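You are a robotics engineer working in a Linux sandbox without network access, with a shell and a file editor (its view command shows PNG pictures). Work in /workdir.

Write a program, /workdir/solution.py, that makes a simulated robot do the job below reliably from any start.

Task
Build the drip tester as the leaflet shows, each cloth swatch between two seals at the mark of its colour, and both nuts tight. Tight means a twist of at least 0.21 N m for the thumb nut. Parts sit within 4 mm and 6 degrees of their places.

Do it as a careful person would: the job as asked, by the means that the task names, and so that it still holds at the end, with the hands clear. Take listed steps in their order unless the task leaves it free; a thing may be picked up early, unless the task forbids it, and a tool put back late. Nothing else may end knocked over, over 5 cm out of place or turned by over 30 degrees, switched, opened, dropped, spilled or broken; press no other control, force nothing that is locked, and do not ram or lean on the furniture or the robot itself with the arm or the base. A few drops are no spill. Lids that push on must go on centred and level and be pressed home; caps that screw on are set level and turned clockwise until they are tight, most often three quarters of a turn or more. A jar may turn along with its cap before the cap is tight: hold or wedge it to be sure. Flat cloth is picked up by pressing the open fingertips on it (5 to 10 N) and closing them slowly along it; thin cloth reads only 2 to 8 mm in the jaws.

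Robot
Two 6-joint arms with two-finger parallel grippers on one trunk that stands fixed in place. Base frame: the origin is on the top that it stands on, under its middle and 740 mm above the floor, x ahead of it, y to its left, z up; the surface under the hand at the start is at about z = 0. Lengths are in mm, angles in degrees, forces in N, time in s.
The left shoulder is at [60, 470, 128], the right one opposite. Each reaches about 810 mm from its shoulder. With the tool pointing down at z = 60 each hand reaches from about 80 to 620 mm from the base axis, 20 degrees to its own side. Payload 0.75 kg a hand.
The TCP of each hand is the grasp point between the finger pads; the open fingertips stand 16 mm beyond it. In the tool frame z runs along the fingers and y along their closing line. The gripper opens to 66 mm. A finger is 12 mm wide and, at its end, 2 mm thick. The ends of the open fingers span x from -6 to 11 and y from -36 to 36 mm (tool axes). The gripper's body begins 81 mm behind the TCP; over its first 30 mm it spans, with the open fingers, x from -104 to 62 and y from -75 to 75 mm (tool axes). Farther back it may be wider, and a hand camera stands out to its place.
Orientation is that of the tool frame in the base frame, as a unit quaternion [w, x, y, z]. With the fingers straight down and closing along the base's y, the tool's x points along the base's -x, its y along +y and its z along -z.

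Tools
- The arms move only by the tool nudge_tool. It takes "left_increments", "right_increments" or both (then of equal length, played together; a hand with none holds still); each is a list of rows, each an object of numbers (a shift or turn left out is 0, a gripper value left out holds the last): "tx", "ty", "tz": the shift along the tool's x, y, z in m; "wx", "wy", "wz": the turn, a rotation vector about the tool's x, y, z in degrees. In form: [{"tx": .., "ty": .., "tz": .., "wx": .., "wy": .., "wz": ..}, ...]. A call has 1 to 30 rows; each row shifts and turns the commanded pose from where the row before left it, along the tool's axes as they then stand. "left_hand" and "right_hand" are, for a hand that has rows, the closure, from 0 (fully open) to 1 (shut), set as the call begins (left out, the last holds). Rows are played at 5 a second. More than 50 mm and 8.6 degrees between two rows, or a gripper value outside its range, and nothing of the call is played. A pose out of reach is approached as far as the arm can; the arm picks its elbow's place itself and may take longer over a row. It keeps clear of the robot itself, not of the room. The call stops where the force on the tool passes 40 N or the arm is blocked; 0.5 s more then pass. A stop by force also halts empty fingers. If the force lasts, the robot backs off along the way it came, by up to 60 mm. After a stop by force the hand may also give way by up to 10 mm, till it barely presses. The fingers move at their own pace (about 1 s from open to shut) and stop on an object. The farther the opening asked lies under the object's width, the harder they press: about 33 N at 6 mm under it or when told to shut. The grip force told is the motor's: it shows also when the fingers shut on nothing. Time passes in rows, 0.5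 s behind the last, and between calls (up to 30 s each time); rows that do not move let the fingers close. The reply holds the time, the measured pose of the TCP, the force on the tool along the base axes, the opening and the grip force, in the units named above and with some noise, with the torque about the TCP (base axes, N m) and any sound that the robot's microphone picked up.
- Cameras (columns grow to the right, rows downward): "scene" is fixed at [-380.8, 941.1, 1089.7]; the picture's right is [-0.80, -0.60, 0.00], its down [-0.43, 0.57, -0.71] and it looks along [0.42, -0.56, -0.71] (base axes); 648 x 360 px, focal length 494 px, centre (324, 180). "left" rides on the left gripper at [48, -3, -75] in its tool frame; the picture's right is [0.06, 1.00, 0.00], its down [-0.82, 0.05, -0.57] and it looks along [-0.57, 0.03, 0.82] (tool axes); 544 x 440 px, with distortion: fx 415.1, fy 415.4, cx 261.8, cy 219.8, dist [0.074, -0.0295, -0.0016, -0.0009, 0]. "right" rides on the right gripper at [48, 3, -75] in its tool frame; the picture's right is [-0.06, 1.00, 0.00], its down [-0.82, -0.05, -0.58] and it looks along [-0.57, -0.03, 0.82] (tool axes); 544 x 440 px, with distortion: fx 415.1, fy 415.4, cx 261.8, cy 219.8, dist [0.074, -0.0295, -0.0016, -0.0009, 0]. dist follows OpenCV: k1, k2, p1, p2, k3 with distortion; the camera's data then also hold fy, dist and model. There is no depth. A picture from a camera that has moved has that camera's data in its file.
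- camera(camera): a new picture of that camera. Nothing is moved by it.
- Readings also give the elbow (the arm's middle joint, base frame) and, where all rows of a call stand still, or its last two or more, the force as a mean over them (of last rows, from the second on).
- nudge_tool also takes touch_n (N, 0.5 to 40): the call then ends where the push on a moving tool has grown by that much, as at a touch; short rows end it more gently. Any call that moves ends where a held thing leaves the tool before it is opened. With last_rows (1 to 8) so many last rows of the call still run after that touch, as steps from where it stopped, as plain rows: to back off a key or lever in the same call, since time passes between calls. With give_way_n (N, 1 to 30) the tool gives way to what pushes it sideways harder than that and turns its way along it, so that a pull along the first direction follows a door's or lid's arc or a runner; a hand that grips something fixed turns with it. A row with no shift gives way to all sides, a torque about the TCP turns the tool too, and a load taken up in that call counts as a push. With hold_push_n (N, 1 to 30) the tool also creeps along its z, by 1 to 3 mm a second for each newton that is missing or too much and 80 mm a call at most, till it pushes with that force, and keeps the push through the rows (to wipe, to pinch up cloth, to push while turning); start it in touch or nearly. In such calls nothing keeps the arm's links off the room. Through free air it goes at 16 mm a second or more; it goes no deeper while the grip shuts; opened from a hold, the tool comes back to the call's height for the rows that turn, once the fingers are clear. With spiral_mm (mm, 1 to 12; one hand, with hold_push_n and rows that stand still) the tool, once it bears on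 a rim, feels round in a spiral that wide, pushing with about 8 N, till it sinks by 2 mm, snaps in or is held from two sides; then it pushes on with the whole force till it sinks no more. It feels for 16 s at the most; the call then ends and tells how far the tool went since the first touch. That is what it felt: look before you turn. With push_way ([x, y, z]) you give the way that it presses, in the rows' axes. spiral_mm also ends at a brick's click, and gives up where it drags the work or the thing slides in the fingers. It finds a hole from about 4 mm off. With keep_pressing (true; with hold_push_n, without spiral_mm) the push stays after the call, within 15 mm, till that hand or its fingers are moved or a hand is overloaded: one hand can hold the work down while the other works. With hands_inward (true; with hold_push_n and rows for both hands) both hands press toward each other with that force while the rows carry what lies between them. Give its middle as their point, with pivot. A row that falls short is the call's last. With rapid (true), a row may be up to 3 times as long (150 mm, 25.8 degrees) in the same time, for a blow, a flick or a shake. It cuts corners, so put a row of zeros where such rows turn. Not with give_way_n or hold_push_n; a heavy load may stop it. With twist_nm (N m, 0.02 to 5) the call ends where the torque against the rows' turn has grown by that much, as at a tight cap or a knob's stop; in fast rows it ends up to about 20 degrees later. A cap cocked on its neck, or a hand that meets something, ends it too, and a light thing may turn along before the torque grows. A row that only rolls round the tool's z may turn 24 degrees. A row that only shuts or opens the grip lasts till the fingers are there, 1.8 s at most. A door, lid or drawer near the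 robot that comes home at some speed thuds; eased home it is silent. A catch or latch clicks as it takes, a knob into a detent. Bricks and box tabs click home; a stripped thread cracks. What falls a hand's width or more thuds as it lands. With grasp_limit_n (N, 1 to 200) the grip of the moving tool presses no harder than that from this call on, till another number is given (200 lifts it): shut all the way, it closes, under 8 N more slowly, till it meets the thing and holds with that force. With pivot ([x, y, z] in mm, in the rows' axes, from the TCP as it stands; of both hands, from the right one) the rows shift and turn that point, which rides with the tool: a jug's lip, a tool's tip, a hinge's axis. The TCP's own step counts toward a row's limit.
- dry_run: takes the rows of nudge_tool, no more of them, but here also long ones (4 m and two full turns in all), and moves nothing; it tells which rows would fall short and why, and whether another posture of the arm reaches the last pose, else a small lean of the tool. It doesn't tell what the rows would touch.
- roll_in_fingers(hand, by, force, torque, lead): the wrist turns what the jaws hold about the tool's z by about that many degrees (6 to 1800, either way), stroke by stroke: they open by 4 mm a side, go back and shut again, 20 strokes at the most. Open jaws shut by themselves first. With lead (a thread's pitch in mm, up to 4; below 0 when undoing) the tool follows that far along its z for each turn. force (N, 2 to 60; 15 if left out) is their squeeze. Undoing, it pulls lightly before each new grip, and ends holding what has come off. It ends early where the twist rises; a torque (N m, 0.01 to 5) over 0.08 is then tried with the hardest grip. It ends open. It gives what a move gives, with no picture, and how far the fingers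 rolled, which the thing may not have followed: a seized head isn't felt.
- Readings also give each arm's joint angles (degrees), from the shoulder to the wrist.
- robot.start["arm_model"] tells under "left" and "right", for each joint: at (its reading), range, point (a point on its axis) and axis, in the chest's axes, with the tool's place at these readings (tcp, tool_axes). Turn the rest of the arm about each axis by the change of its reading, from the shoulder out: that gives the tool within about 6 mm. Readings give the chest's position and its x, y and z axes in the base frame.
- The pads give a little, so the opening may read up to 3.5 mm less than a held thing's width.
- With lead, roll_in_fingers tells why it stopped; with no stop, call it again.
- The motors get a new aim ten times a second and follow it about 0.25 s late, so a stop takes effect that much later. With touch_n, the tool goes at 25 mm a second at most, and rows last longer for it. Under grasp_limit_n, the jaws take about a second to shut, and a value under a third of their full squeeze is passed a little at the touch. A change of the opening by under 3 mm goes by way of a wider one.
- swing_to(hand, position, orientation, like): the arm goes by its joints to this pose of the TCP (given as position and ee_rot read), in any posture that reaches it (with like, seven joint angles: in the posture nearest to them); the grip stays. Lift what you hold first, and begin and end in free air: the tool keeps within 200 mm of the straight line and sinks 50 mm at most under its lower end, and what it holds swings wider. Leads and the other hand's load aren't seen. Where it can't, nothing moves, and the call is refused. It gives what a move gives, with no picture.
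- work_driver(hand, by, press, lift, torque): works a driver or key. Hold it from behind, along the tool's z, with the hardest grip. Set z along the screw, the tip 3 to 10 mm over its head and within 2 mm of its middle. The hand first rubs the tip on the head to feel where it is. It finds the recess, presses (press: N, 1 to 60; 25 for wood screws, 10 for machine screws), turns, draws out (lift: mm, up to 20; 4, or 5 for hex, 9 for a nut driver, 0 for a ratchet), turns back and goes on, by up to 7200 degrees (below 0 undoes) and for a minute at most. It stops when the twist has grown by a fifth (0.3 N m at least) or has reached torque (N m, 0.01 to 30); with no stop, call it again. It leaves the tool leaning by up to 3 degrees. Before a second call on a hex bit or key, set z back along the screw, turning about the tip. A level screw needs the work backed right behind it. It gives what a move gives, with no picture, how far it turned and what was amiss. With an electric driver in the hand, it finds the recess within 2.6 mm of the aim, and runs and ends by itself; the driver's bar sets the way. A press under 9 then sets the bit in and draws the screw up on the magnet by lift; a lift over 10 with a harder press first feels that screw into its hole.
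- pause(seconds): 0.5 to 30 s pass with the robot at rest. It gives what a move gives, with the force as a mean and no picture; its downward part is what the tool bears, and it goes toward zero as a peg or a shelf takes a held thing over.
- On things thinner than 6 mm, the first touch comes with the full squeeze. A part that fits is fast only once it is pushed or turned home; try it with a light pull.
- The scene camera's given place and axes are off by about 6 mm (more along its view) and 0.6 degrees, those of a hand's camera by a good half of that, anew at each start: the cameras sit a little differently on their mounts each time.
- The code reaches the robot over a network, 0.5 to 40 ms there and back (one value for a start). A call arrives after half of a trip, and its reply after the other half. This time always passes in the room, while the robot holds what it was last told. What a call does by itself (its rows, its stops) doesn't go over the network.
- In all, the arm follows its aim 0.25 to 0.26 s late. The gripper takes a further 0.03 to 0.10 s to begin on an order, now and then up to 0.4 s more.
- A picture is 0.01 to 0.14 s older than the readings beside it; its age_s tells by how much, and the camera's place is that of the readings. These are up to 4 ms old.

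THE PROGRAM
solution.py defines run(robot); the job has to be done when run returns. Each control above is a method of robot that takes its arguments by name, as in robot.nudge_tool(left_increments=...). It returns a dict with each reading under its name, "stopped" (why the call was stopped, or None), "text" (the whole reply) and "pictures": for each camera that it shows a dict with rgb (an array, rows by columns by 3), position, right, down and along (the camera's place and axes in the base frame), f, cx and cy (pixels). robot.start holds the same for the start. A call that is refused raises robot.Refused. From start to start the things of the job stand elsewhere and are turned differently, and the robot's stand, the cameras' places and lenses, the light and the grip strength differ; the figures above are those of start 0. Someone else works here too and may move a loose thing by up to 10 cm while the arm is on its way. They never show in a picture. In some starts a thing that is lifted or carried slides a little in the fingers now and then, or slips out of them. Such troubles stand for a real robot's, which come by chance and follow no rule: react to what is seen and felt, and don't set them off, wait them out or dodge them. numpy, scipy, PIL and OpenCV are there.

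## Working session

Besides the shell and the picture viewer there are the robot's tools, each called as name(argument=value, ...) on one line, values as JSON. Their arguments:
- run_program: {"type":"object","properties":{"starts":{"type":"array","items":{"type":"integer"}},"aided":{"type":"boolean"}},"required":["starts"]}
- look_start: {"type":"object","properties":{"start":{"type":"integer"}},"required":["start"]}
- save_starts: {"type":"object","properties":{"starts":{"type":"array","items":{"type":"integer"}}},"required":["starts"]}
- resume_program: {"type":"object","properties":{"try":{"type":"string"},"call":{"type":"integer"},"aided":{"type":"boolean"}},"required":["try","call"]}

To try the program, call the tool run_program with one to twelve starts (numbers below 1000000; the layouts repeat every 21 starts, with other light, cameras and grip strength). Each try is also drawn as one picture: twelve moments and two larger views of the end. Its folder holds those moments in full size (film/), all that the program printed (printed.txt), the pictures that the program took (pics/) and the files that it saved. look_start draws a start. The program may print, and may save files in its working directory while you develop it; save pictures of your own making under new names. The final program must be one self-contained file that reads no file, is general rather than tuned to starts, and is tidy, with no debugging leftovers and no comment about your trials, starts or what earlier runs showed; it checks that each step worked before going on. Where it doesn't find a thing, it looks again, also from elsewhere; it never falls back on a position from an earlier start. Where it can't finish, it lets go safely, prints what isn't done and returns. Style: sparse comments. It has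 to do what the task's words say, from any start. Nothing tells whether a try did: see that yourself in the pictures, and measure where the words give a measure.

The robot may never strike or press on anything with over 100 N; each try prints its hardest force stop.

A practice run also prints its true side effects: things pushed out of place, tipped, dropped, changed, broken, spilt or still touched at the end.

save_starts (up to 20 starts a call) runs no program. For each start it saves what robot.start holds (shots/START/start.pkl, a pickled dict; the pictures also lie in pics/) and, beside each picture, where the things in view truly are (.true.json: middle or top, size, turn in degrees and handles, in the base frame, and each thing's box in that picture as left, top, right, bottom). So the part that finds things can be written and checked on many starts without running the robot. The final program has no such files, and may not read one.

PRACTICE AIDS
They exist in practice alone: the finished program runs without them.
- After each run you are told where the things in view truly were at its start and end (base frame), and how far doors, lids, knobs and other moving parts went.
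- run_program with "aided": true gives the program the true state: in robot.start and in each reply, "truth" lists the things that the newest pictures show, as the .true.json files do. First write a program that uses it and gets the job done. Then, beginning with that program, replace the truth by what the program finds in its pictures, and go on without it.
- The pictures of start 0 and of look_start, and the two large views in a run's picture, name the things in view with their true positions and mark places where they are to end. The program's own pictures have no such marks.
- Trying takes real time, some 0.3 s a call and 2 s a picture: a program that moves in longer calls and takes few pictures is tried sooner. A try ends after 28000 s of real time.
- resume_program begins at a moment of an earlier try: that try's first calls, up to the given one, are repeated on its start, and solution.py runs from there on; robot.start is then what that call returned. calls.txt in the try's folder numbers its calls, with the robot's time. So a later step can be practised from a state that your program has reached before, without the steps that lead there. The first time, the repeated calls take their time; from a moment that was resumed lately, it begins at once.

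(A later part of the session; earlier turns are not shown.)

run_program(starts=[0,1,2,3,4,5,6,7,8,9,10,11], aided=true)

```text
start 0: the program ran to its end; ended at 46 s after 38 calls; force stops 0; side effects: none; picture: runs/008_start0/film.png
truly, at the start (base frame, mm): drip tester base middle [292.0, 78.0, 63.0], turned -98.0 degrees; white lower plate middle [418.0, 230.0, 17.0], turned -90.0 degrees; teal upper plate middle [456.0, -44.0, 14.0], turned -101.0 degrees; tube yoke middle [474.0, -306.0, 9.0], turned -135.0 degrees; drip cup middle [483.0, 204.0, 18.0], turned -91.0 degrees; spacer sleeve middle [249.0, 483.0, 25.0], turned 61.0 degrees; rubber seal middle [263.0, 302.0, 4.0], turned -96.0 degrees; rubber seal middle [204.0, 383.0, 4.0], turned -6.0 degrees; blue swatch hoop middle [305.0, -171.0, 4.0], turned 4.0 degrees; water tube middle [312.0, -109.0, 60.0], turned -152.0 degrees; funnel middle [258.0, 333.0, 20.0], turned -130.0 degrees; drip cup middle [210.0, 547.0, 18.0], turned -16.0 degrees; spacer sleeve middle [130.0, 84.0, 25.0], turned -170.0 degrees; rubber seal middle [304.0, 367.0, 4.0], turned -90.0 degrees; rubber seal middle [359.0, 495.0, 4.0], turned -87.0 degrees; orange swatch hoop middle [283.0, -242.0, 4.0], turned -42.0 degrees
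truly, at the end (base frame, mm): drip tester base middle [292.0, 78.0, 63.0], turned -98.0 degrees; white lower plate middle [418.0, 230.0, 17.0], turned -90.0 degrees; teal upper plate middle [456.0, -44.0, 14.0], turned -101.0 degrees; tube yoke middle [474.0, -306.0, 9.0], turned -135.0 degrees; drip cup middle [483.0, 204.0, 18.0], turned -91.0 degrees; spacer sleeve middle [249.0, 483.0, 25.0], turned 61.0 degrees; rubber seal middle [263.0, 302.0, 4.0], turned -96.0 degrees; rubber seal middle [204.0, 383.0, 4.0], turned -6.0 degrees; blue swatch hoop middle [305.0, -171.0, 4.0], turned 4.0 degrees; water tube middle [312.0, -109.0, 60.0], turned -152.0 degrees; funnel middle [258.0, 333.0, 20.0], turned -130.0 degrees; drip cup middle [210.0, 547.0, 18.0], turned -16.0 degrees; spacer sleeve middle [130.0, 84.0, 25.0], turned -170.0 degrees; rubber seal middle [304.0, 367.0, 4.0], turned -90.0 degrees; rubber seal middle [359.0, 495.0, 4.0], turned -87.0 degrees; orange swatch hoop middle [283.0, -242.0, 4.0], turned -42.0 degrees

start 1: the program ran to its end; ended at 47 s after 38 calls; force stops 0; side effects: none; picture: runs/008_start1/film.png
truly, at the start (base frame, mm): drip tester base middle [278.0, 88.0, 63.0], turned -96.0 degrees; white lower plate middle [408.0, 217.0, 17.0], turned -92.0 degrees; teal upper plate middle [418.0, -50.0, 14.0], turned -90.0 degrees; tube yoke middle [558.0, -240.0, 9.0], turned 43.0 degrees; spacer sleeve middle [360.0, 580.0, 25.0], turned -132.0 degrees; rubber seal middle [302.0, 270.0, 4.0], turned -85.0 degrees; rubber seal middle [324.0, 440.0, 4.0], turned -104.0 degrees; blue swatch hoop middle [392.0, -322.0, 4.0], turned -92.0 degrees; water tube middle [45.0, -262.0, 60.0], turned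 -80.0 degrees; funnel middle [225.0, 335.0, 28.0], turned -126.0 degrees; drip cup middle [205.0, 450.0, 18.0], turned 20.0 degrees; spacer sleeve middle [164.0, 177.0, 25.0], turned 30.0 degrees; rubber seal middle [313.0, 352.0, 4.0], turned -115.0 degrees; rubber seal middle [255.0, 557.0, 4.0], turned -63.0 degrees; orange swatch hoop middle [445.0, -227.0, 4.0], turned -169.0 degrees; water tube middle [291.0, -130.0, 60.0], turned 4.0 degrees
truly, at the end (base frame, mm): drip tester base middle [278.0, 88.0, 63.0], turned -96.0 degrees; white lower plate middle [408.0, 217.0, 17.0], turned -92.0 degrees; teal upper plate middle [418.0, -50.0, 14.0], turned -90.0 degrees; tube yoke middle [558.0, -240.0, 9.0], turned 43.0 degrees; drip cup middle [120.0, 37.0, 18.0], turned 121.0 degrees; spacer sleeve middle [360.0, 580.0, 25.0], turned -132.0 degrees; rubber seal middle [302.0, 270.0, 4.0], turned -85.0 degrees; rubber seal middle [324.0, 440.0, 4.0], turned -104.0 degrees; blue swatch hoop middle [392.0, -322.0, 4.0], turned -92.0 degrees; water tube middle [45.0, -262.0, 60.0], turned -80.0 degrees; funnel middle [225.0, 335.0, 28.0], turned -126.0 degrees; drip cup middle [205.0, 450.0, 18.0], turned 20.0 degrees; spacer sleeve middle [164.0, 177.0, 25.0], turned 30.0 degrees; rubber seal middle [313.0, 352.0, 4.0], turned -115.0 degrees; rubber seal middle [255.0, 557.0, 4.0], turned -63.0 degrees; orange swatch hoop middle [445.0, -227.0, 4.0], turned -169.0 degrees

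start 2: the program ran to its end; ended at 47 s after 38 calls; force stops 0; side effects: none; picture: runs/008_start2/film.png
truly, at the start (base frame, mm): drip tester base middle [300.0, -7.0, 63.0], turned -88.0 degrees; white lower plate middle [417.0, 144.0, 17.0], turned -90.0 degrees; teal upper plate middle [419.0, -150.0, 14.0], turned -89.0 degrees; tube yoke middle [222.0, -423.0, 9.0], turned 99.0 degrees; drip cup middle [205.0, 423.0, 18.0], turned -165.0 degrees; spacer sleeve middle [258.0, 420.0, 25.0], turned -10.0 degrees; rubber seal middle [224.0, 196.0, 4.0], turned -80.0 degrees; rubber seal middle [327.0, 332.0, 4.0], turned -59.0 degrees; blue swatch hoop middle [190.0, -150.0, 4.0], turned -16.0 degrees; water tube middle [185.0, -58.0, 60.0], turned -54.0 degrees; funnel middle [219.0, 350.0, 28.0], turned 159.0 degrees; drip cup middle [129.0, 114.0, 18.0], turned 138.0 degrees; spacer sleeve middle [123.0, 309.0, 25.0], turned 35.0 degrees; rubber seal middle [293.0, 246.0, 4.0], turned -78.0 degrees; rubber seal middle [346.0, 424.0, 4.0], turned 53.0 degrees; orange swatch hoop middle [275.0, -200.0, 4.0], turned 99.0 degrees
truly, at the end (base frame, mm): drip tester base middle [300.0, -7.0, 63.0], turned -88.0 degrees; white lower plate middle [417.0, 144.0, 17.0], turned -90.0 degrees; teal upper plate middle [419.0, -150.0, 14.0], turned -89.0 degrees; tube yoke middle [222.0, -423.0, 9.0], turned 99.0 degrees; drip cup middle [205.0, 423.0, 18.0], turned -165.0 degrees; spacer sleeve middle [258.0, 420.0, 25.0], turned -10.0 degrees; rubber seal middle [224.0, 196.0, 4.0], turned -80.0 degrees; rubber seal middle [327.0, 332.0, 4.0], turned -59.0 degrees; blue swatch hoop middle [190.0, -150.0, 4.0], turned -16.0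 degrees; water tube middle [185.0, -58.0, 60.0], turned -54.0 degrees; funnel middle [219.0, 350.0, 28.0], turned 159.0 degrees; drip cup middle [129.0, 114.0, 18.0], turned 138.0 degrees; spacer sleeve middle [123.0, 309.0, 25.0], turned 35.0 degrees; rubber seal middle [293.0, 246.0, 4.0], turned -78.0 degrees; rubber seal middle [346.0, 424.0, 4.0], turned 53.0 degrees; orange swatch hoop middle [275.0, -200.0, 4.0], turned 99.0 degrees

start 3: the program ran to its end; ended at 46 s after 38 calls; force stops 0; side effects: none; picture: runs/008_start3/film.png
truly, at the start (base frame, mm): drip tester base middle [273.0, -41.0, 63.0], turned -84.0 degrees; white lower plate middle [470.0, 97.0, 17.0], turned -88.0 degrees; teal upper plate middle [397.0, -175.0, 14.0], turned -85.0 degrees; tube yoke middle [360.0, -477.0, 9.0], turned 88.0 degrees; drip cup middle [134.0, 207.0, 18.0], turned 153.0 degrees; spacer sleeve middle [243.0, 185.0, 25.0], turned -60.0 degrees; rubber seal middle [324.0, 191.0, 4.0], turned -75.0 degrees; rubber seal middle [337.0, 326.0, 4.0], turned -95.0 degrees; blue swatch hoop middle [302.0, -343.0, 4.0], turned 161.0 degrees; water tube middle [167.0, -305.0, 60.0], turned -172.0 degrees; funnel middle [247.0, 285.0, 28.0], turned -61.0 degrees; drip cup middle [167.0, 355.0, 18.0], turned 107.0 degrees; spacer sleeve middle [494.0, 417.0, 25.0], turned -43.0 degrees; rubber seal middle [325.0, 261.0, 4.0], turned -94.0 degrees; rubber seal middle [386.0, 512.0, 4.0], turned 131.0 degrees; orange swatch hoop middle [216.0, -371.0, 4.0], turned 121.0 degrees
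truly, at the end (base frame, mm): drip tester base middle [273.0, -41.0, 63.0], turned -84.0 degrees; white lower plate middle [470.0, 97.0, 17.0], turned -88.0 degrees; teal upper plate middle [397.0, -175.0, 14.0], turned -85.0 degrees; tube yoke middle [360.0, -477.0, 9.0], turned 88.0 degrees; drip cup middle [134.0, 207.0, 18.0], turned 153.0 degrees; spacer sleeve middle [243.0, 185.0, 25.0], turned -60.0 degrees; rubber seal middle [324.0, 191.0, 4.0], turned -75.0 degrees; rubber seal middle [337.0, 326.0, 4.0], turned -95.0 degrees; blue swatch hoop middle [302.0, -343.0, 4.0], turned 161.0 degrees; water tube middle [167.0, -305.0, 60.0], turned -172.0 degrees; funnel middle [247.0, 285.0, 28.0], turned -61.0 degrees; drip cup middle [167.0, 355.0, 18.0], turned 107.0 degrees; spacer sleeve middle [494.0, 417.0, 25.0], turned -43.0 degrees; rubber seal middle [325.0, 261.0, 4.0], turned -94.0 degrees; rubber seal middle [386.0, 512.0, 4.0], turned 131.0 degrees; orange swatch hoop middle [216.0, -371.0, 4.0], turned 121.0 degrees

start 4: the program ran to its end; ended at 47 s after 38 calls; force stops 0; side effects: none; picture: runs/008_start4/film.png
truly, at the start (base frame, mm): drip tester base middle [289.0, -107.0, 63.0], turned -89.0 degrees; white lower plate middle [418.0, 80.0, 17.0], turned -90.0 degrees; teal upper plate middle [422.0, -192.0, 14.0], turned -87.0 degrees; tube yoke middle [544.0, -485.0, 9.0], turned -148.0 degrees; drip cup middle [251.0, 227.0, 18.0], turned 116.0 degrees; spacer sleeve middle [618.0, 266.0, 25.0], turned -43.0 degrees; rubber seal middle [291.0, 95.0, 4.0], turned -60.0 degrees; rubber seal middle [303.0, 328.0, 4.0], turned -180.0 degrees; blue swatch hoop middle [388.0, -464.0, 4.0], turned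 -8.0 degrees; water tube middle [206.0, -301.0, 60.0], turned 79.0 degrees; funnel middle [275.0, 101.0, 36.0], turned 139.0 degrees; spacer sleeve middle [135.0, 277.0, 25.0], turned 164.0 degrees; rubber seal middle [328.0, 250.0, 4.0], turned -89.0 degrees; rubber seal middle [203.0, 428.0, 4.0], turned -46.0 degrees; orange swatch hoop middle [148.0, -44.0, 4.0], turned -76.0 degrees; water tube middle [324.0, -288.0, 60.0], turned 171.0 degrees
truly, at the end (base frame, mm): drip tester base middle [289.0, -107.0, 63.0], turned -89.0 degrees; white lower plate middle [418.0, 80.0, 17.0], turned -90.0 degrees; teal upper plate middle [422.0, -192.0, 14.0], turned -87.0 degrees; tube yoke middle [544.0, -485.0, 9.0], turned -148.0 degrees; drip cup middle [251.0, 227.0, 18.0], turned 116.0 degrees; spacer sleeve middle [618.0, 266.0, 25.0], turned -43.0 degrees; rubber seal middle [291.0, 95.0, 4.0], turned -60.0 degrees; rubber seal middle [303.0, 328.0, 4.0], turned -180.0 degrees; blue swatch hoop middle [388.0, -464.0, 4.0], turned -8.0 degrees; water tube middle [206.0, -301.0, 60.0], turned 79.0 degrees; funnel middle [275.0, 101.0, 36.0], turned 139.0 degrees; drip cup middle [522.0, 359.0, 18.0], turned 133.0 degrees; spacer sleeve middle [135.0, 277.0, 25.0], turned 164.0 degrees; rubber seal middle [328.0, 250.0, 4.0], turned -89.0 degrees; rubber seal middle [203.0, 428.0, 4.0], turned -46.0 degrees; orange swatch hoop middle [148.0, -44.0, 4.0], turned -76.0 degrees

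start 5: the program ran to its end; ended at 46 s after 38 calls; force stops 0; side effects: none; picture: runs/008_start5/film.png
truly, at the start (base frame, mm): drip tester base middle [294.0, 6.0, 63.0], turned -90.0 degrees; white lower plate middle [139.0, 155.0, 17.0], turned -98.0 degrees; teal upper plate middle [418.0, -150.0, 14.0], turned -90.0 degrees; tube yoke middle [339.0, -521.0, 9.0], turned 153.0 degrees; drip cup middle [393.0, 237.0, 18.0], turned -16.0 degrees; spacer sleeve middle [247.0, 484.0, 25.0], turned -11.0 degrees; rubber seal middle [439.0, 138.0, 4.0], turned -117.0 degrees; rubber seal middle [244.0, 371.0, 4.0], turned -96.0 degrees; blue swatch hoop middle [166.0, -163.0, 4.0], turned -85.0 degrees; water tube middle [501.0, -247.0, 60.0], turned -96.0 degrees; funnel middle [350.0, 502.0, 28.0], turned -133.0 degrees; drip cup middle [466.0, 35.0, 18.0], turned 24.0 degrees; spacer sleeve middle [179.0, 349.0, 25.0], turned -96.0 degrees; rubber seal middle [230.0, 291.0, 4.0], turned -103.0 degrees; rubber seal middle [308.0, 296.0, 4.0], turned -122.0 degrees; orange swatch hoop middle [227.0, -264.0, 4.0], turned -120.0 degrees
truly, at the end (base frame, mm): drip tester base middle [294.0, 6.0, 63.0], turned -90.0 degrees; white lower plate middle [139.0, 155.0, 17.0], turned -98.0 degrees; teal upper plate middle [418.0, -150.0, 14.0], turned -90.0 degrees; tube yoke middle [339.0, -521.0, 9.0], turned 153.0 degrees; drip cup middle [393.0, 237.0, 18.0], turned -16.0 degrees; spacer sleeve middle [247.0, 484.0, 25.0], turned -11.0 degrees; rubber seal middle [439.0, 138.0, 4.0], turned -117.0 degrees; rubber seal middle [244.0, 371.0, 4.0], turned -96.0 degrees; blue swatch hoop middle [166.0, -163.0, 4.0], turned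 -85.0 degrees; water tube middle [501.0, -247.0, 60.0], turned -96.0 degrees; funnel middle [350.0, 502.0, 28.0], turned -133.0 degrees; drip cup middle [466.0, 35.0, 18.0], turned 24.0 degrees; spacer sleeve middle [179.0, 349.0, 25.0], turned -96.0 degrees; rubber seal middle [230.0, 291.0, 4.0], turned -103.0 degrees; rubber seal middle [308.0, 296.0, 4.0], turned -122.0 degrees; orange swatch hoop middle [227.0, -264.0, 4.0], turned -120.0 degrees

start 6: the program ran to its end; ended at 47 s after 38 calls; force stops 0; side effects: none; picture: runs/008_start6/film.png
truly, at the start (base frame, mm): drip tester base middle [303.0, -58.0, 63.0], turned -87.0 degrees; white lower plate middle [423.0, 125.0, 17.0], turned -92.0 degrees; teal upper plate middle [439.0, -142.0, 14.0], turned -95.0 degrees; tube yoke middle [465.0, -334.0, 9.0], turned 177.0 degrees; drip cup middle [158.0, 161.0, 18.0], turned -16.0 degrees; spacer sleeve middle [174.0, 324.0, 25.0], turned 42.0 degrees; rubber seal middle [281.0, 178.0, 4.0], turned -102.0 degrees; rubber seal middle [237.0, 300.0, 4.0], turned -96.0 degrees; blue swatch hoop middle [181.0, -226.0, 4.0], turned 167.0 degrees; water tube middle [83.0, -192.0, 60.0], turned -23.0 degrees; funnel middle [293.0, 148.0, 20.0], turned 29.0 degrees; spacer sleeve middle [503.0, 209.0, 25.0], turned 71.0 degrees; rubber seal middle [303.0, 284.0, 4.0], turned -98.0 degrees; rubber seal middle [349.0, 356.0, 4.0], turned -78.0 degrees; orange swatch hoop middle [105.0, -275.0, 4.0], turned -152.0 degrees; water tube middle [389.0, -436.0, 60.0], turned -4.0 degrees
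truly, at the end (base frame, mm): drip tester base middle [303.0, -58.0, 63.0], turned -87.0 degrees; white lower plate middle [423.0, 125.0, 17.0], turned -92.0 degrees; teal upper plate middle [439.0, -142.0, 14.0], turned -95.0 degrees; tube yoke middle [465.0, -334.0, 9.0], turned 177.0 degrees; drip cup middle [158.0, 161.0, 18.0], turned -16.0 degrees; spacer sleeve middle [174.0, 324.0, 25.0], turned 42.0 degrees; rubber seal middle [281.0, 178.0, 4.0], turned -102.0 degrees; rubber seal middle [237.0, 300.0, 4.0], turned -96.0 degrees; blue swatch hoop middle [181.0, -226.0, 4.0], turned 167.0 degrees; water tube middle [83.0, -192.0, 60.0], turned -23.0 degrees; funnel middle [293.0, 148.0, 20.0], turned 29.0 degrees; drip cup middle [242.0, 398.0, 18.0], turned 167.0 degrees; spacer sleeve middle [503.0, 209.0, 25.0], turned 71.0 degrees; rubber seal middle [303.0, 284.0, 4.0], turned -98.0 degrees; rubber seal middle [349.0, 356.0, 4.0], turned -78.0 degrees; orange swatch hoop middle [105.0, -275.0, 4.0], turned -152.0 degrees

start 7: the program ran to its end; ended at 44 s after 38 calls; force stops 0; side effects: none; picture: runs/008_start7/film.png
truly, at the start (base frame, mm): drip tester base middle [256.0, 151.0, 63.0], turned -89.0 degrees; white lower plate middle [380.0, 298.0, 17.0], turned -85.0 degrees; teal upper plate middle [368.0, 0.0, 14.0], turned -90.0 degrees; tube yoke middle [334.0, -204.0, 9.0], turned -59.0 degrees; drip cup middle [175.0, 363.0, 18.0], turned -46.0 degrees; spacer sleeve middle [408.0, 614.0, 25.0], turned 14.0 degrees; rubber seal middle [264.0, 339.0, 4.0], turned -111.0 degrees; rubber seal middle [240.0, 522.0, 4.0], turned -90.0 degrees; blue swatch hoop middle [474.0, -148.0, 4.0], turned 108.0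 degrees; water tube middle [436.0, -86.0, 60.0], turned -15.0 degrees; funnel middle [438.0, 546.0, 17.0], turned 107.0 degrees; drip cup middle [125.0, 614.0, 18.0], turned -63.0 degrees; spacer sleeve middle [486.0, 428.0, 25.0], turned -163.0 degrees; rubber seal middle [282.0, 412.0, 4.0], turned -93.0 degrees; rubber seal middle [293.0, 586.0, 4.0], turned 103.0 degrees; orange swatch hoop middle [143.0, 176.0, 4.0], turned 79.0 degrees
truly, at the end (base frame, mm): drip tester base middle [256.0, 151.0, 63.0], turned -89.0 degrees; white lower plate middle [380.0, 298.0, 17.0], turned -85.0 degrees; teal upper plate middle [368.0, 0.0, 14.0], turned -90.0 degrees; tube yoke middle [334.0, -204.0, 9.0], turned -59.0 degrees; drip cup middle [175.0, 363.0, 18.0], turned -46.0 degrees; spacer sleeve middle [408.0, 614.0, 25.0], turned 14.0 degrees; rubber seal middle [264.0, 339.0, 4.0], turned -111.0 degrees; rubber seal middle [240.0, 522.0, 4.0], turned -90.0 degrees; blue swatch hoop middle [474.0, -148.0, 4.0], turned 108.0 degrees; water tube middle [436.0, -86.0, 60.0], turned -15.0 degrees; funnel middle [438.0, 546.0, 17.0], turned 107.0 degrees; drip cup middle [125.0, 614.0, 18.0], turned -63.0 degrees; spacer sleeve middle [486.0, 428.0, 25.0], turned -163.0 degrees; rubber seal middle [282.0, 412.0, 4.0], turned -93.0 degrees; rubber seal middle [293.0, 586.0, 4.0], turned 103.0 degrees; orange swatch hoop middle [143.0, 176.0, 4.0], turned 79.0 degrees

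start 8: the program ran to its end; ended at 44 s after 38 calls; force stops 0; side effects: none; picture: runs/008_start8/film.png
truly, at the start (base frame, mm): drip tester base middle [275.0, 108.0, 63.0], turned -97.0 degrees; white lower plate middle [405.0, 191.0, 17.0], turned -90.0 degrees; teal upper plate middle [401.0, -74.0, 14.0], turned -95.0 degrees; tube yoke middle [535.0, -326.0, 9.0], turned 101.0 degrees; drip cup middle [48.0, 127.0, 18.0], turned -138.0 degrees; spacer sleeve middle [582.0, 535.0, 25.0], turned -51.0 degrees; rubber seal middle [330.0, 285.0, 4.0], turned -90.0 degrees; rubber seal middle [291.0, 438.0, 4.0], turned -91.0 degrees; blue swatch hoop middle [402.0, -253.0, 4.0], turned 32.0 degrees; water tube middle [240.0, -234.0, 60.0], turned 98.0 degrees; funnel middle [250.0, 359.0, 28.0], turned -10.0 degrees; drip cup middle [85.0, 315.0, 18.0], turned 13.0 degrees; rubber seal middle [354.0, 380.0, 4.0], turned -85.0 degrees; rubber seal middle [342.0, 606.0, 4.0], turned -30.0 degrees; orange swatch hoop middle [222.0, -393.0, 4.0], turned -40.0 degrees; water tube middle [267.0, -78.0, 60.0], turned -78.0 degrees
truly, at the end (base frame, mm): drip tester base middle [275.0, 108.0, 63.0], turned -97.0 degrees; white lower plate middle [405.0, 191.0, 17.0], turned -90.0 degrees; teal upper plate middle [401.0, -74.0, 14.0], turned -95.0 degrees; tube yoke middle [535.0, -326.0, 9.0], turned 101.0 degrees; drip cup middle [48.0, 127.0, 18.0], turned -138.0 degrees; spacer sleeve middle [582.0, 535.0, 25.0], turned -51.0 degrees; rubber seal middle [330.0, 285.0, 4.0], turned -90.0 degrees; rubber seal middle [291.0, 438.0, 4.0], turned -91.0 degrees; blue swatch hoop middle [402.0, -253.0, 4.0], turned 32.0 degrees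; water tube middle [240.0, -234.0, 60.0], turned 98.0 degrees; funnel middle [250.0, 359.0, 28.0], turned -10.0 degrees; drip cup middle [85.0, 315.0, 18.0], turned 13.0 degrees; spacer sleeve middle [318.0, 510.0, 25.0], turned 68.0 degrees; rubber seal middle [354.0, 380.0, 4.0], turned -85.0 degrees; rubber seal middle [342.0, 606.0, 4.0], turned -30.0 degrees; orange swatch hoop middle [222.0, -393.0, 4.0], turned -40.0 degrees

start 9: the program ran to its end; ended at 43 s after 38 calls; force stops 0; side effects: none; picture: runs/008_start9/film.png
truly, at the start (base frame, mm): drip tester base middle [211.0, -88.0, 63.0], turned -105.0 degrees; white lower plate middle [429.0, 41.0, 17.0], turned -91.0 degrees; teal upper plate middle [428.0, -235.0, 14.0], turned -87.0 degrees; tube yoke middle [524.0, -447.0, 9.0], turned 44.0 degrees; drip cup middle [241.0, 114.0, 18.0], turned -70.0 degrees; spacer sleeve middle [276.0, 221.0, 25.0], turned -23.0 degrees; rubber seal middle [342.0, 4.0, 4.0], turned 95.0 degrees; rubber seal middle [341.0, 237.0, 4.0], turned -116.0 degrees; blue swatch hoop middle [79.0, -290.0, 4.0], turned -56.0 degrees; water tube middle [269.0, -566.0, 60.0], turned 120.0 degrees; funnel middle [136.0, 218.0, 28.0], turned -47.0 degrees; drip cup middle [432.0, 399.0, 18.0], turned 113.0 degrees; spacer sleeve middle [143.0, 136.0, 25.0], turned -108.0 degrees; rubber seal middle [338.0, 100.0, 4.0], turned -91.0 degrees; rubber seal middle [193.0, 351.0, 4.0], turned 152.0 degrees; orange swatch hoop middle [273.0, -288.0, 4.0], turned -68.0 degrees
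truly, at the end (base frame, mm): drip tester base middle [211.0, -88.0, 63.0], turned -105.0 degrees; white lower plate middle [429.0, 41.0, 17.0], turned -91.0 degrees; teal upper plate middle [428.0, -235.0, 14.0], turned -87.0 degrees; tube yoke middle [524.0, -447.0, 9.0], turned 44.0 degrees; drip cup middle [241.0, 114.0, 18.0], turned -70.0 degrees; spacer sleeve middle [276.0, 221.0, 25.0], turned -23.0 degrees; rubber seal middle [342.0, 4.0, 4.0], turned 95.0 degrees; rubber seal middle [341.0, 237.0, 4.0], turned -116.0 degrees; blue swatch hoop middle [79.0, -290.0, 4.0], turned -56.0 degrees; water tube middle [269.0, -566.0, 60.0], turned 120.0 degrees; funnel middle [136.0, 218.0, 28.0], turned -47.0 degrees; drip cup middle [432.0, 399.0, 18.0], turned 113.0 degrees; spacer sleeve middle [143.0, 136.0, 25.0], turned -108.0 degrees; rubber seal middle [338.0, 100.0, 4.0], turned -91.0 degrees; rubber seal middle [193.0, 351.0, 4.0], turned 152.0 degrees; orange swatch hoop middle [273.0, -288.0, 4.0], turned -68.0 degrees

start 10: the program ran to its end; ended at 47 s after 38 calls; force stops 0; side effects: none; picture: runs/008_start10/film.png
truly, at the start (base frame, mm): drip tester base middle [220.0, 30.0, 63.0], turned 93.0 degrees; white lower plate middle [405.0, 202.0, 17.0], turned -88.0 degrees; teal upper plate middle [375.0, -104.0, 14.0], turned 103.0 degrees; tube yoke middle [406.0, -313.0, 9.0], turned -114.0 degrees; drip cup middle [490.0, 542.0, 18.0], turned 155.0 degrees; spacer sleeve middle [344.0, 530.0, 25.0], turned 90.0 degrees; rubber seal middle [296.0, 207.0, 4.0], turned -82.0 degrees; rubber seal middle [290.0, 382.0, 4.0], turned -94.0 degrees; blue swatch hoop middle [207.0, -353.0, 4.0], turned -2.0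 degrees; funnel middle [119.0, 316.0, 28.0], turned 140.0 degrees; drip cup middle [96.0, 187.0, 18.0], turned 87.0 degrees; spacer sleeve middle [581.0, 477.0, 25.0], turned -115.0 degrees; rubber seal middle [208.0, 316.0, 4.0], turned 105.0 degrees; rubber seal middle [240.0, 475.0, 4.0], turned -113.0 degrees; orange swatch hoop middle [109.0, -193.0, 4.0], turned -22.0 degrees; water tube middle [280.0, -289.0, 60.0], turned 45.0 degrees
truly, at the end (base frame, mm): drip tester base middle [220.0, 30.0, 63.0], turned 93.0 degrees; white lower plate middle [405.0, 202.0, 17.0], turned -88.0 degrees; teal upper plate middle [375.0, -104.0, 14.0], turned 103.0 degrees; tube yoke middle [406.0, -313.0, 9.0], turned -114.0 degrees; drip cup middle [490.0, 542.0, 18.0], turned 155.0 degrees; spacer sleeve middle [344.0, 530.0, 25.0], turned 90.0 degrees; rubber seal middle [296.0, 207.0, 4.0], turned -82.0 degrees; rubber seal middle [290.0, 382.0, 4.0], turned -94.0 degrees; blue swatch hoop middle [207.0, -353.0, 4.0], turned -2.0 degrees; water tube middle [192.0, -428.0, 60.0], turned -122.0 degrees; funnel middle [119.0, 316.0, 28.0], turned 140.0 degrees; drip cup middle [96.0, 187.0, 18.0], turned 87.0 degrees; spacer sleeve middle [581.0, 477.0, 25.0], turned -115.0 degrees; rubber seal middle [208.0, 316.0, 4.0], turned 105.0 degrees; rubber seal middle [240.0, 475.0, 4.0], turned -113.0 degrees; orange swatch hoop middle [109.0, -193.0, 4.0], turned -22.0 degrees

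start 11: the program ran to its end; ended at 46 s after 38 calls; force stops 0; side effects: none; picture: runs/008_start11/film.png
truly, at the start (base frame, mm): drip tester base middle [293.0, -10.0, 63.0], turned -90.0 degrees; white lower plate middle [421.0, 17.0, 17.0], turned 102.0 degrees; teal upper plate middle [367.0, -225.0, 14.0], turned 180.0 degrees; tube yoke middle [420.0, -486.0, 9.0], turned -45.0 degrees; drip cup middle [76.0, 134.0, 18.0], turned 123.0 degrees; spacer sleeve middle [442.0, 487.0, 25.0], turned -139.0 degrees; rubber seal middle [265.0, 190.0, 4.0], turned -100.0 degrees; blue swatch hoop middle [521.0, -308.0, 4.0], turned -35.0 degrees; water tube middle [227.0, -388.0, 60.0], turned 23.0 degrees; funnel middle [166.0, 166.0, 28.0], turned 43.0 degrees; drip cup middle [152.0, -28.0, 18.0], turned 69.0 degrees; spacer sleeve middle [258.0, 467.0, 25.0], turned 34.0 degrees; rubber seal middle [345.0, 248.0, 4.0], turned -76.0 degrees; rubber seal middle [345.0, 446.0, 4.0], turned -117.0 degrees; orange swatch hoop middle [165.0, -240.0, 4.0], turned 6.0 degrees; funnel middle [328.0, 330.0, 36.0], turned 171.0 degrees
truly, at the end (base frame, mm): drip tester base middle [293.0, -10.0, 63.0], turned -90.0 degrees; white lower plate middle [421.0, 17.0, 17.0], turned 102.0 degrees; teal upper plate middle [367.0, -225.0, 14.0], turned 180.0 degrees; tube yoke middle [420.0, -486.0, 9.0], turned -45.0 degrees; drip cup middle [76.0, 134.0, 18.0], turned 123.0 degrees; spacer sleeve middle [442.0, 487.0, 25.0], turned -139.0 degrees; rubber seal middle [265.0, 190.0, 4.0], turned -100.0 degrees; rubber seal middle [340.0, 347.0, 4.0], turned -4.0 degrees; blue swatch hoop middle [521.0, -308.0, 4.0], turned -35.0 degrees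; water tube middle [227.0, -388.0, 60.0], turned 23.0 degrees; funnel middle [166.0, 166.0, 28.0], turned 43.0 degrees; drip cup middle [152.0, -28.0, 18.0], turned 69.0 degrees; spacer sleeve middle [258.0, 467.0, 25.0], turned 34.0 degrees; rubber seal middle [345.0, 248.0, 4.0], turned -76.0 degrees; rubber seal middle [345.0, 446.0, 4.0], turned -117.0 degrees; orange swatch hoop middle [165.0, -240.0, 4.0], turned 6.0 degrees
```

```bash
cd /workdir; ls; wc -l src/*.py dev/*.py
```

```text
__pycache__
dev
mont.py
pics
runs
shots
solution.py
src
start0
tmp
   164 src/a_geom.py
   154 src/b_shapes.py
   116 src/c_parts.py
   316 src/d_vision.py
   239 src/e_world.py
   119 src/f_arm.py
   155 src/g_plan.py
    32 src/h_job.py
    60 dev/boot.py
    12 dev/crop.py
    56 dev/e2.py
    37 dev/e3.py
    28 dev/ex.py
    51 dev/kin.py
    27 dev/lib.py
    18 dev/logs.py
    35 dev/pm.py
     1 dev/pm_extra.py
    16 dev/rec.py
    10 dev/show.py
     9 dev/t1.py
    19 dev/t10.py
    25 dev/t11.py
    12 dev/t12.py
    20 dev/t13.py
    11 dev/t2.py
    57 dev/t3.py
    40 dev/t4.py
    56 dev/t5.py
    66 dev/t6.py
    17 dev/t7.py
    18 dev/t8.py
    18 dev/t9.py
    17 dev/v1.py
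  2031 total
```

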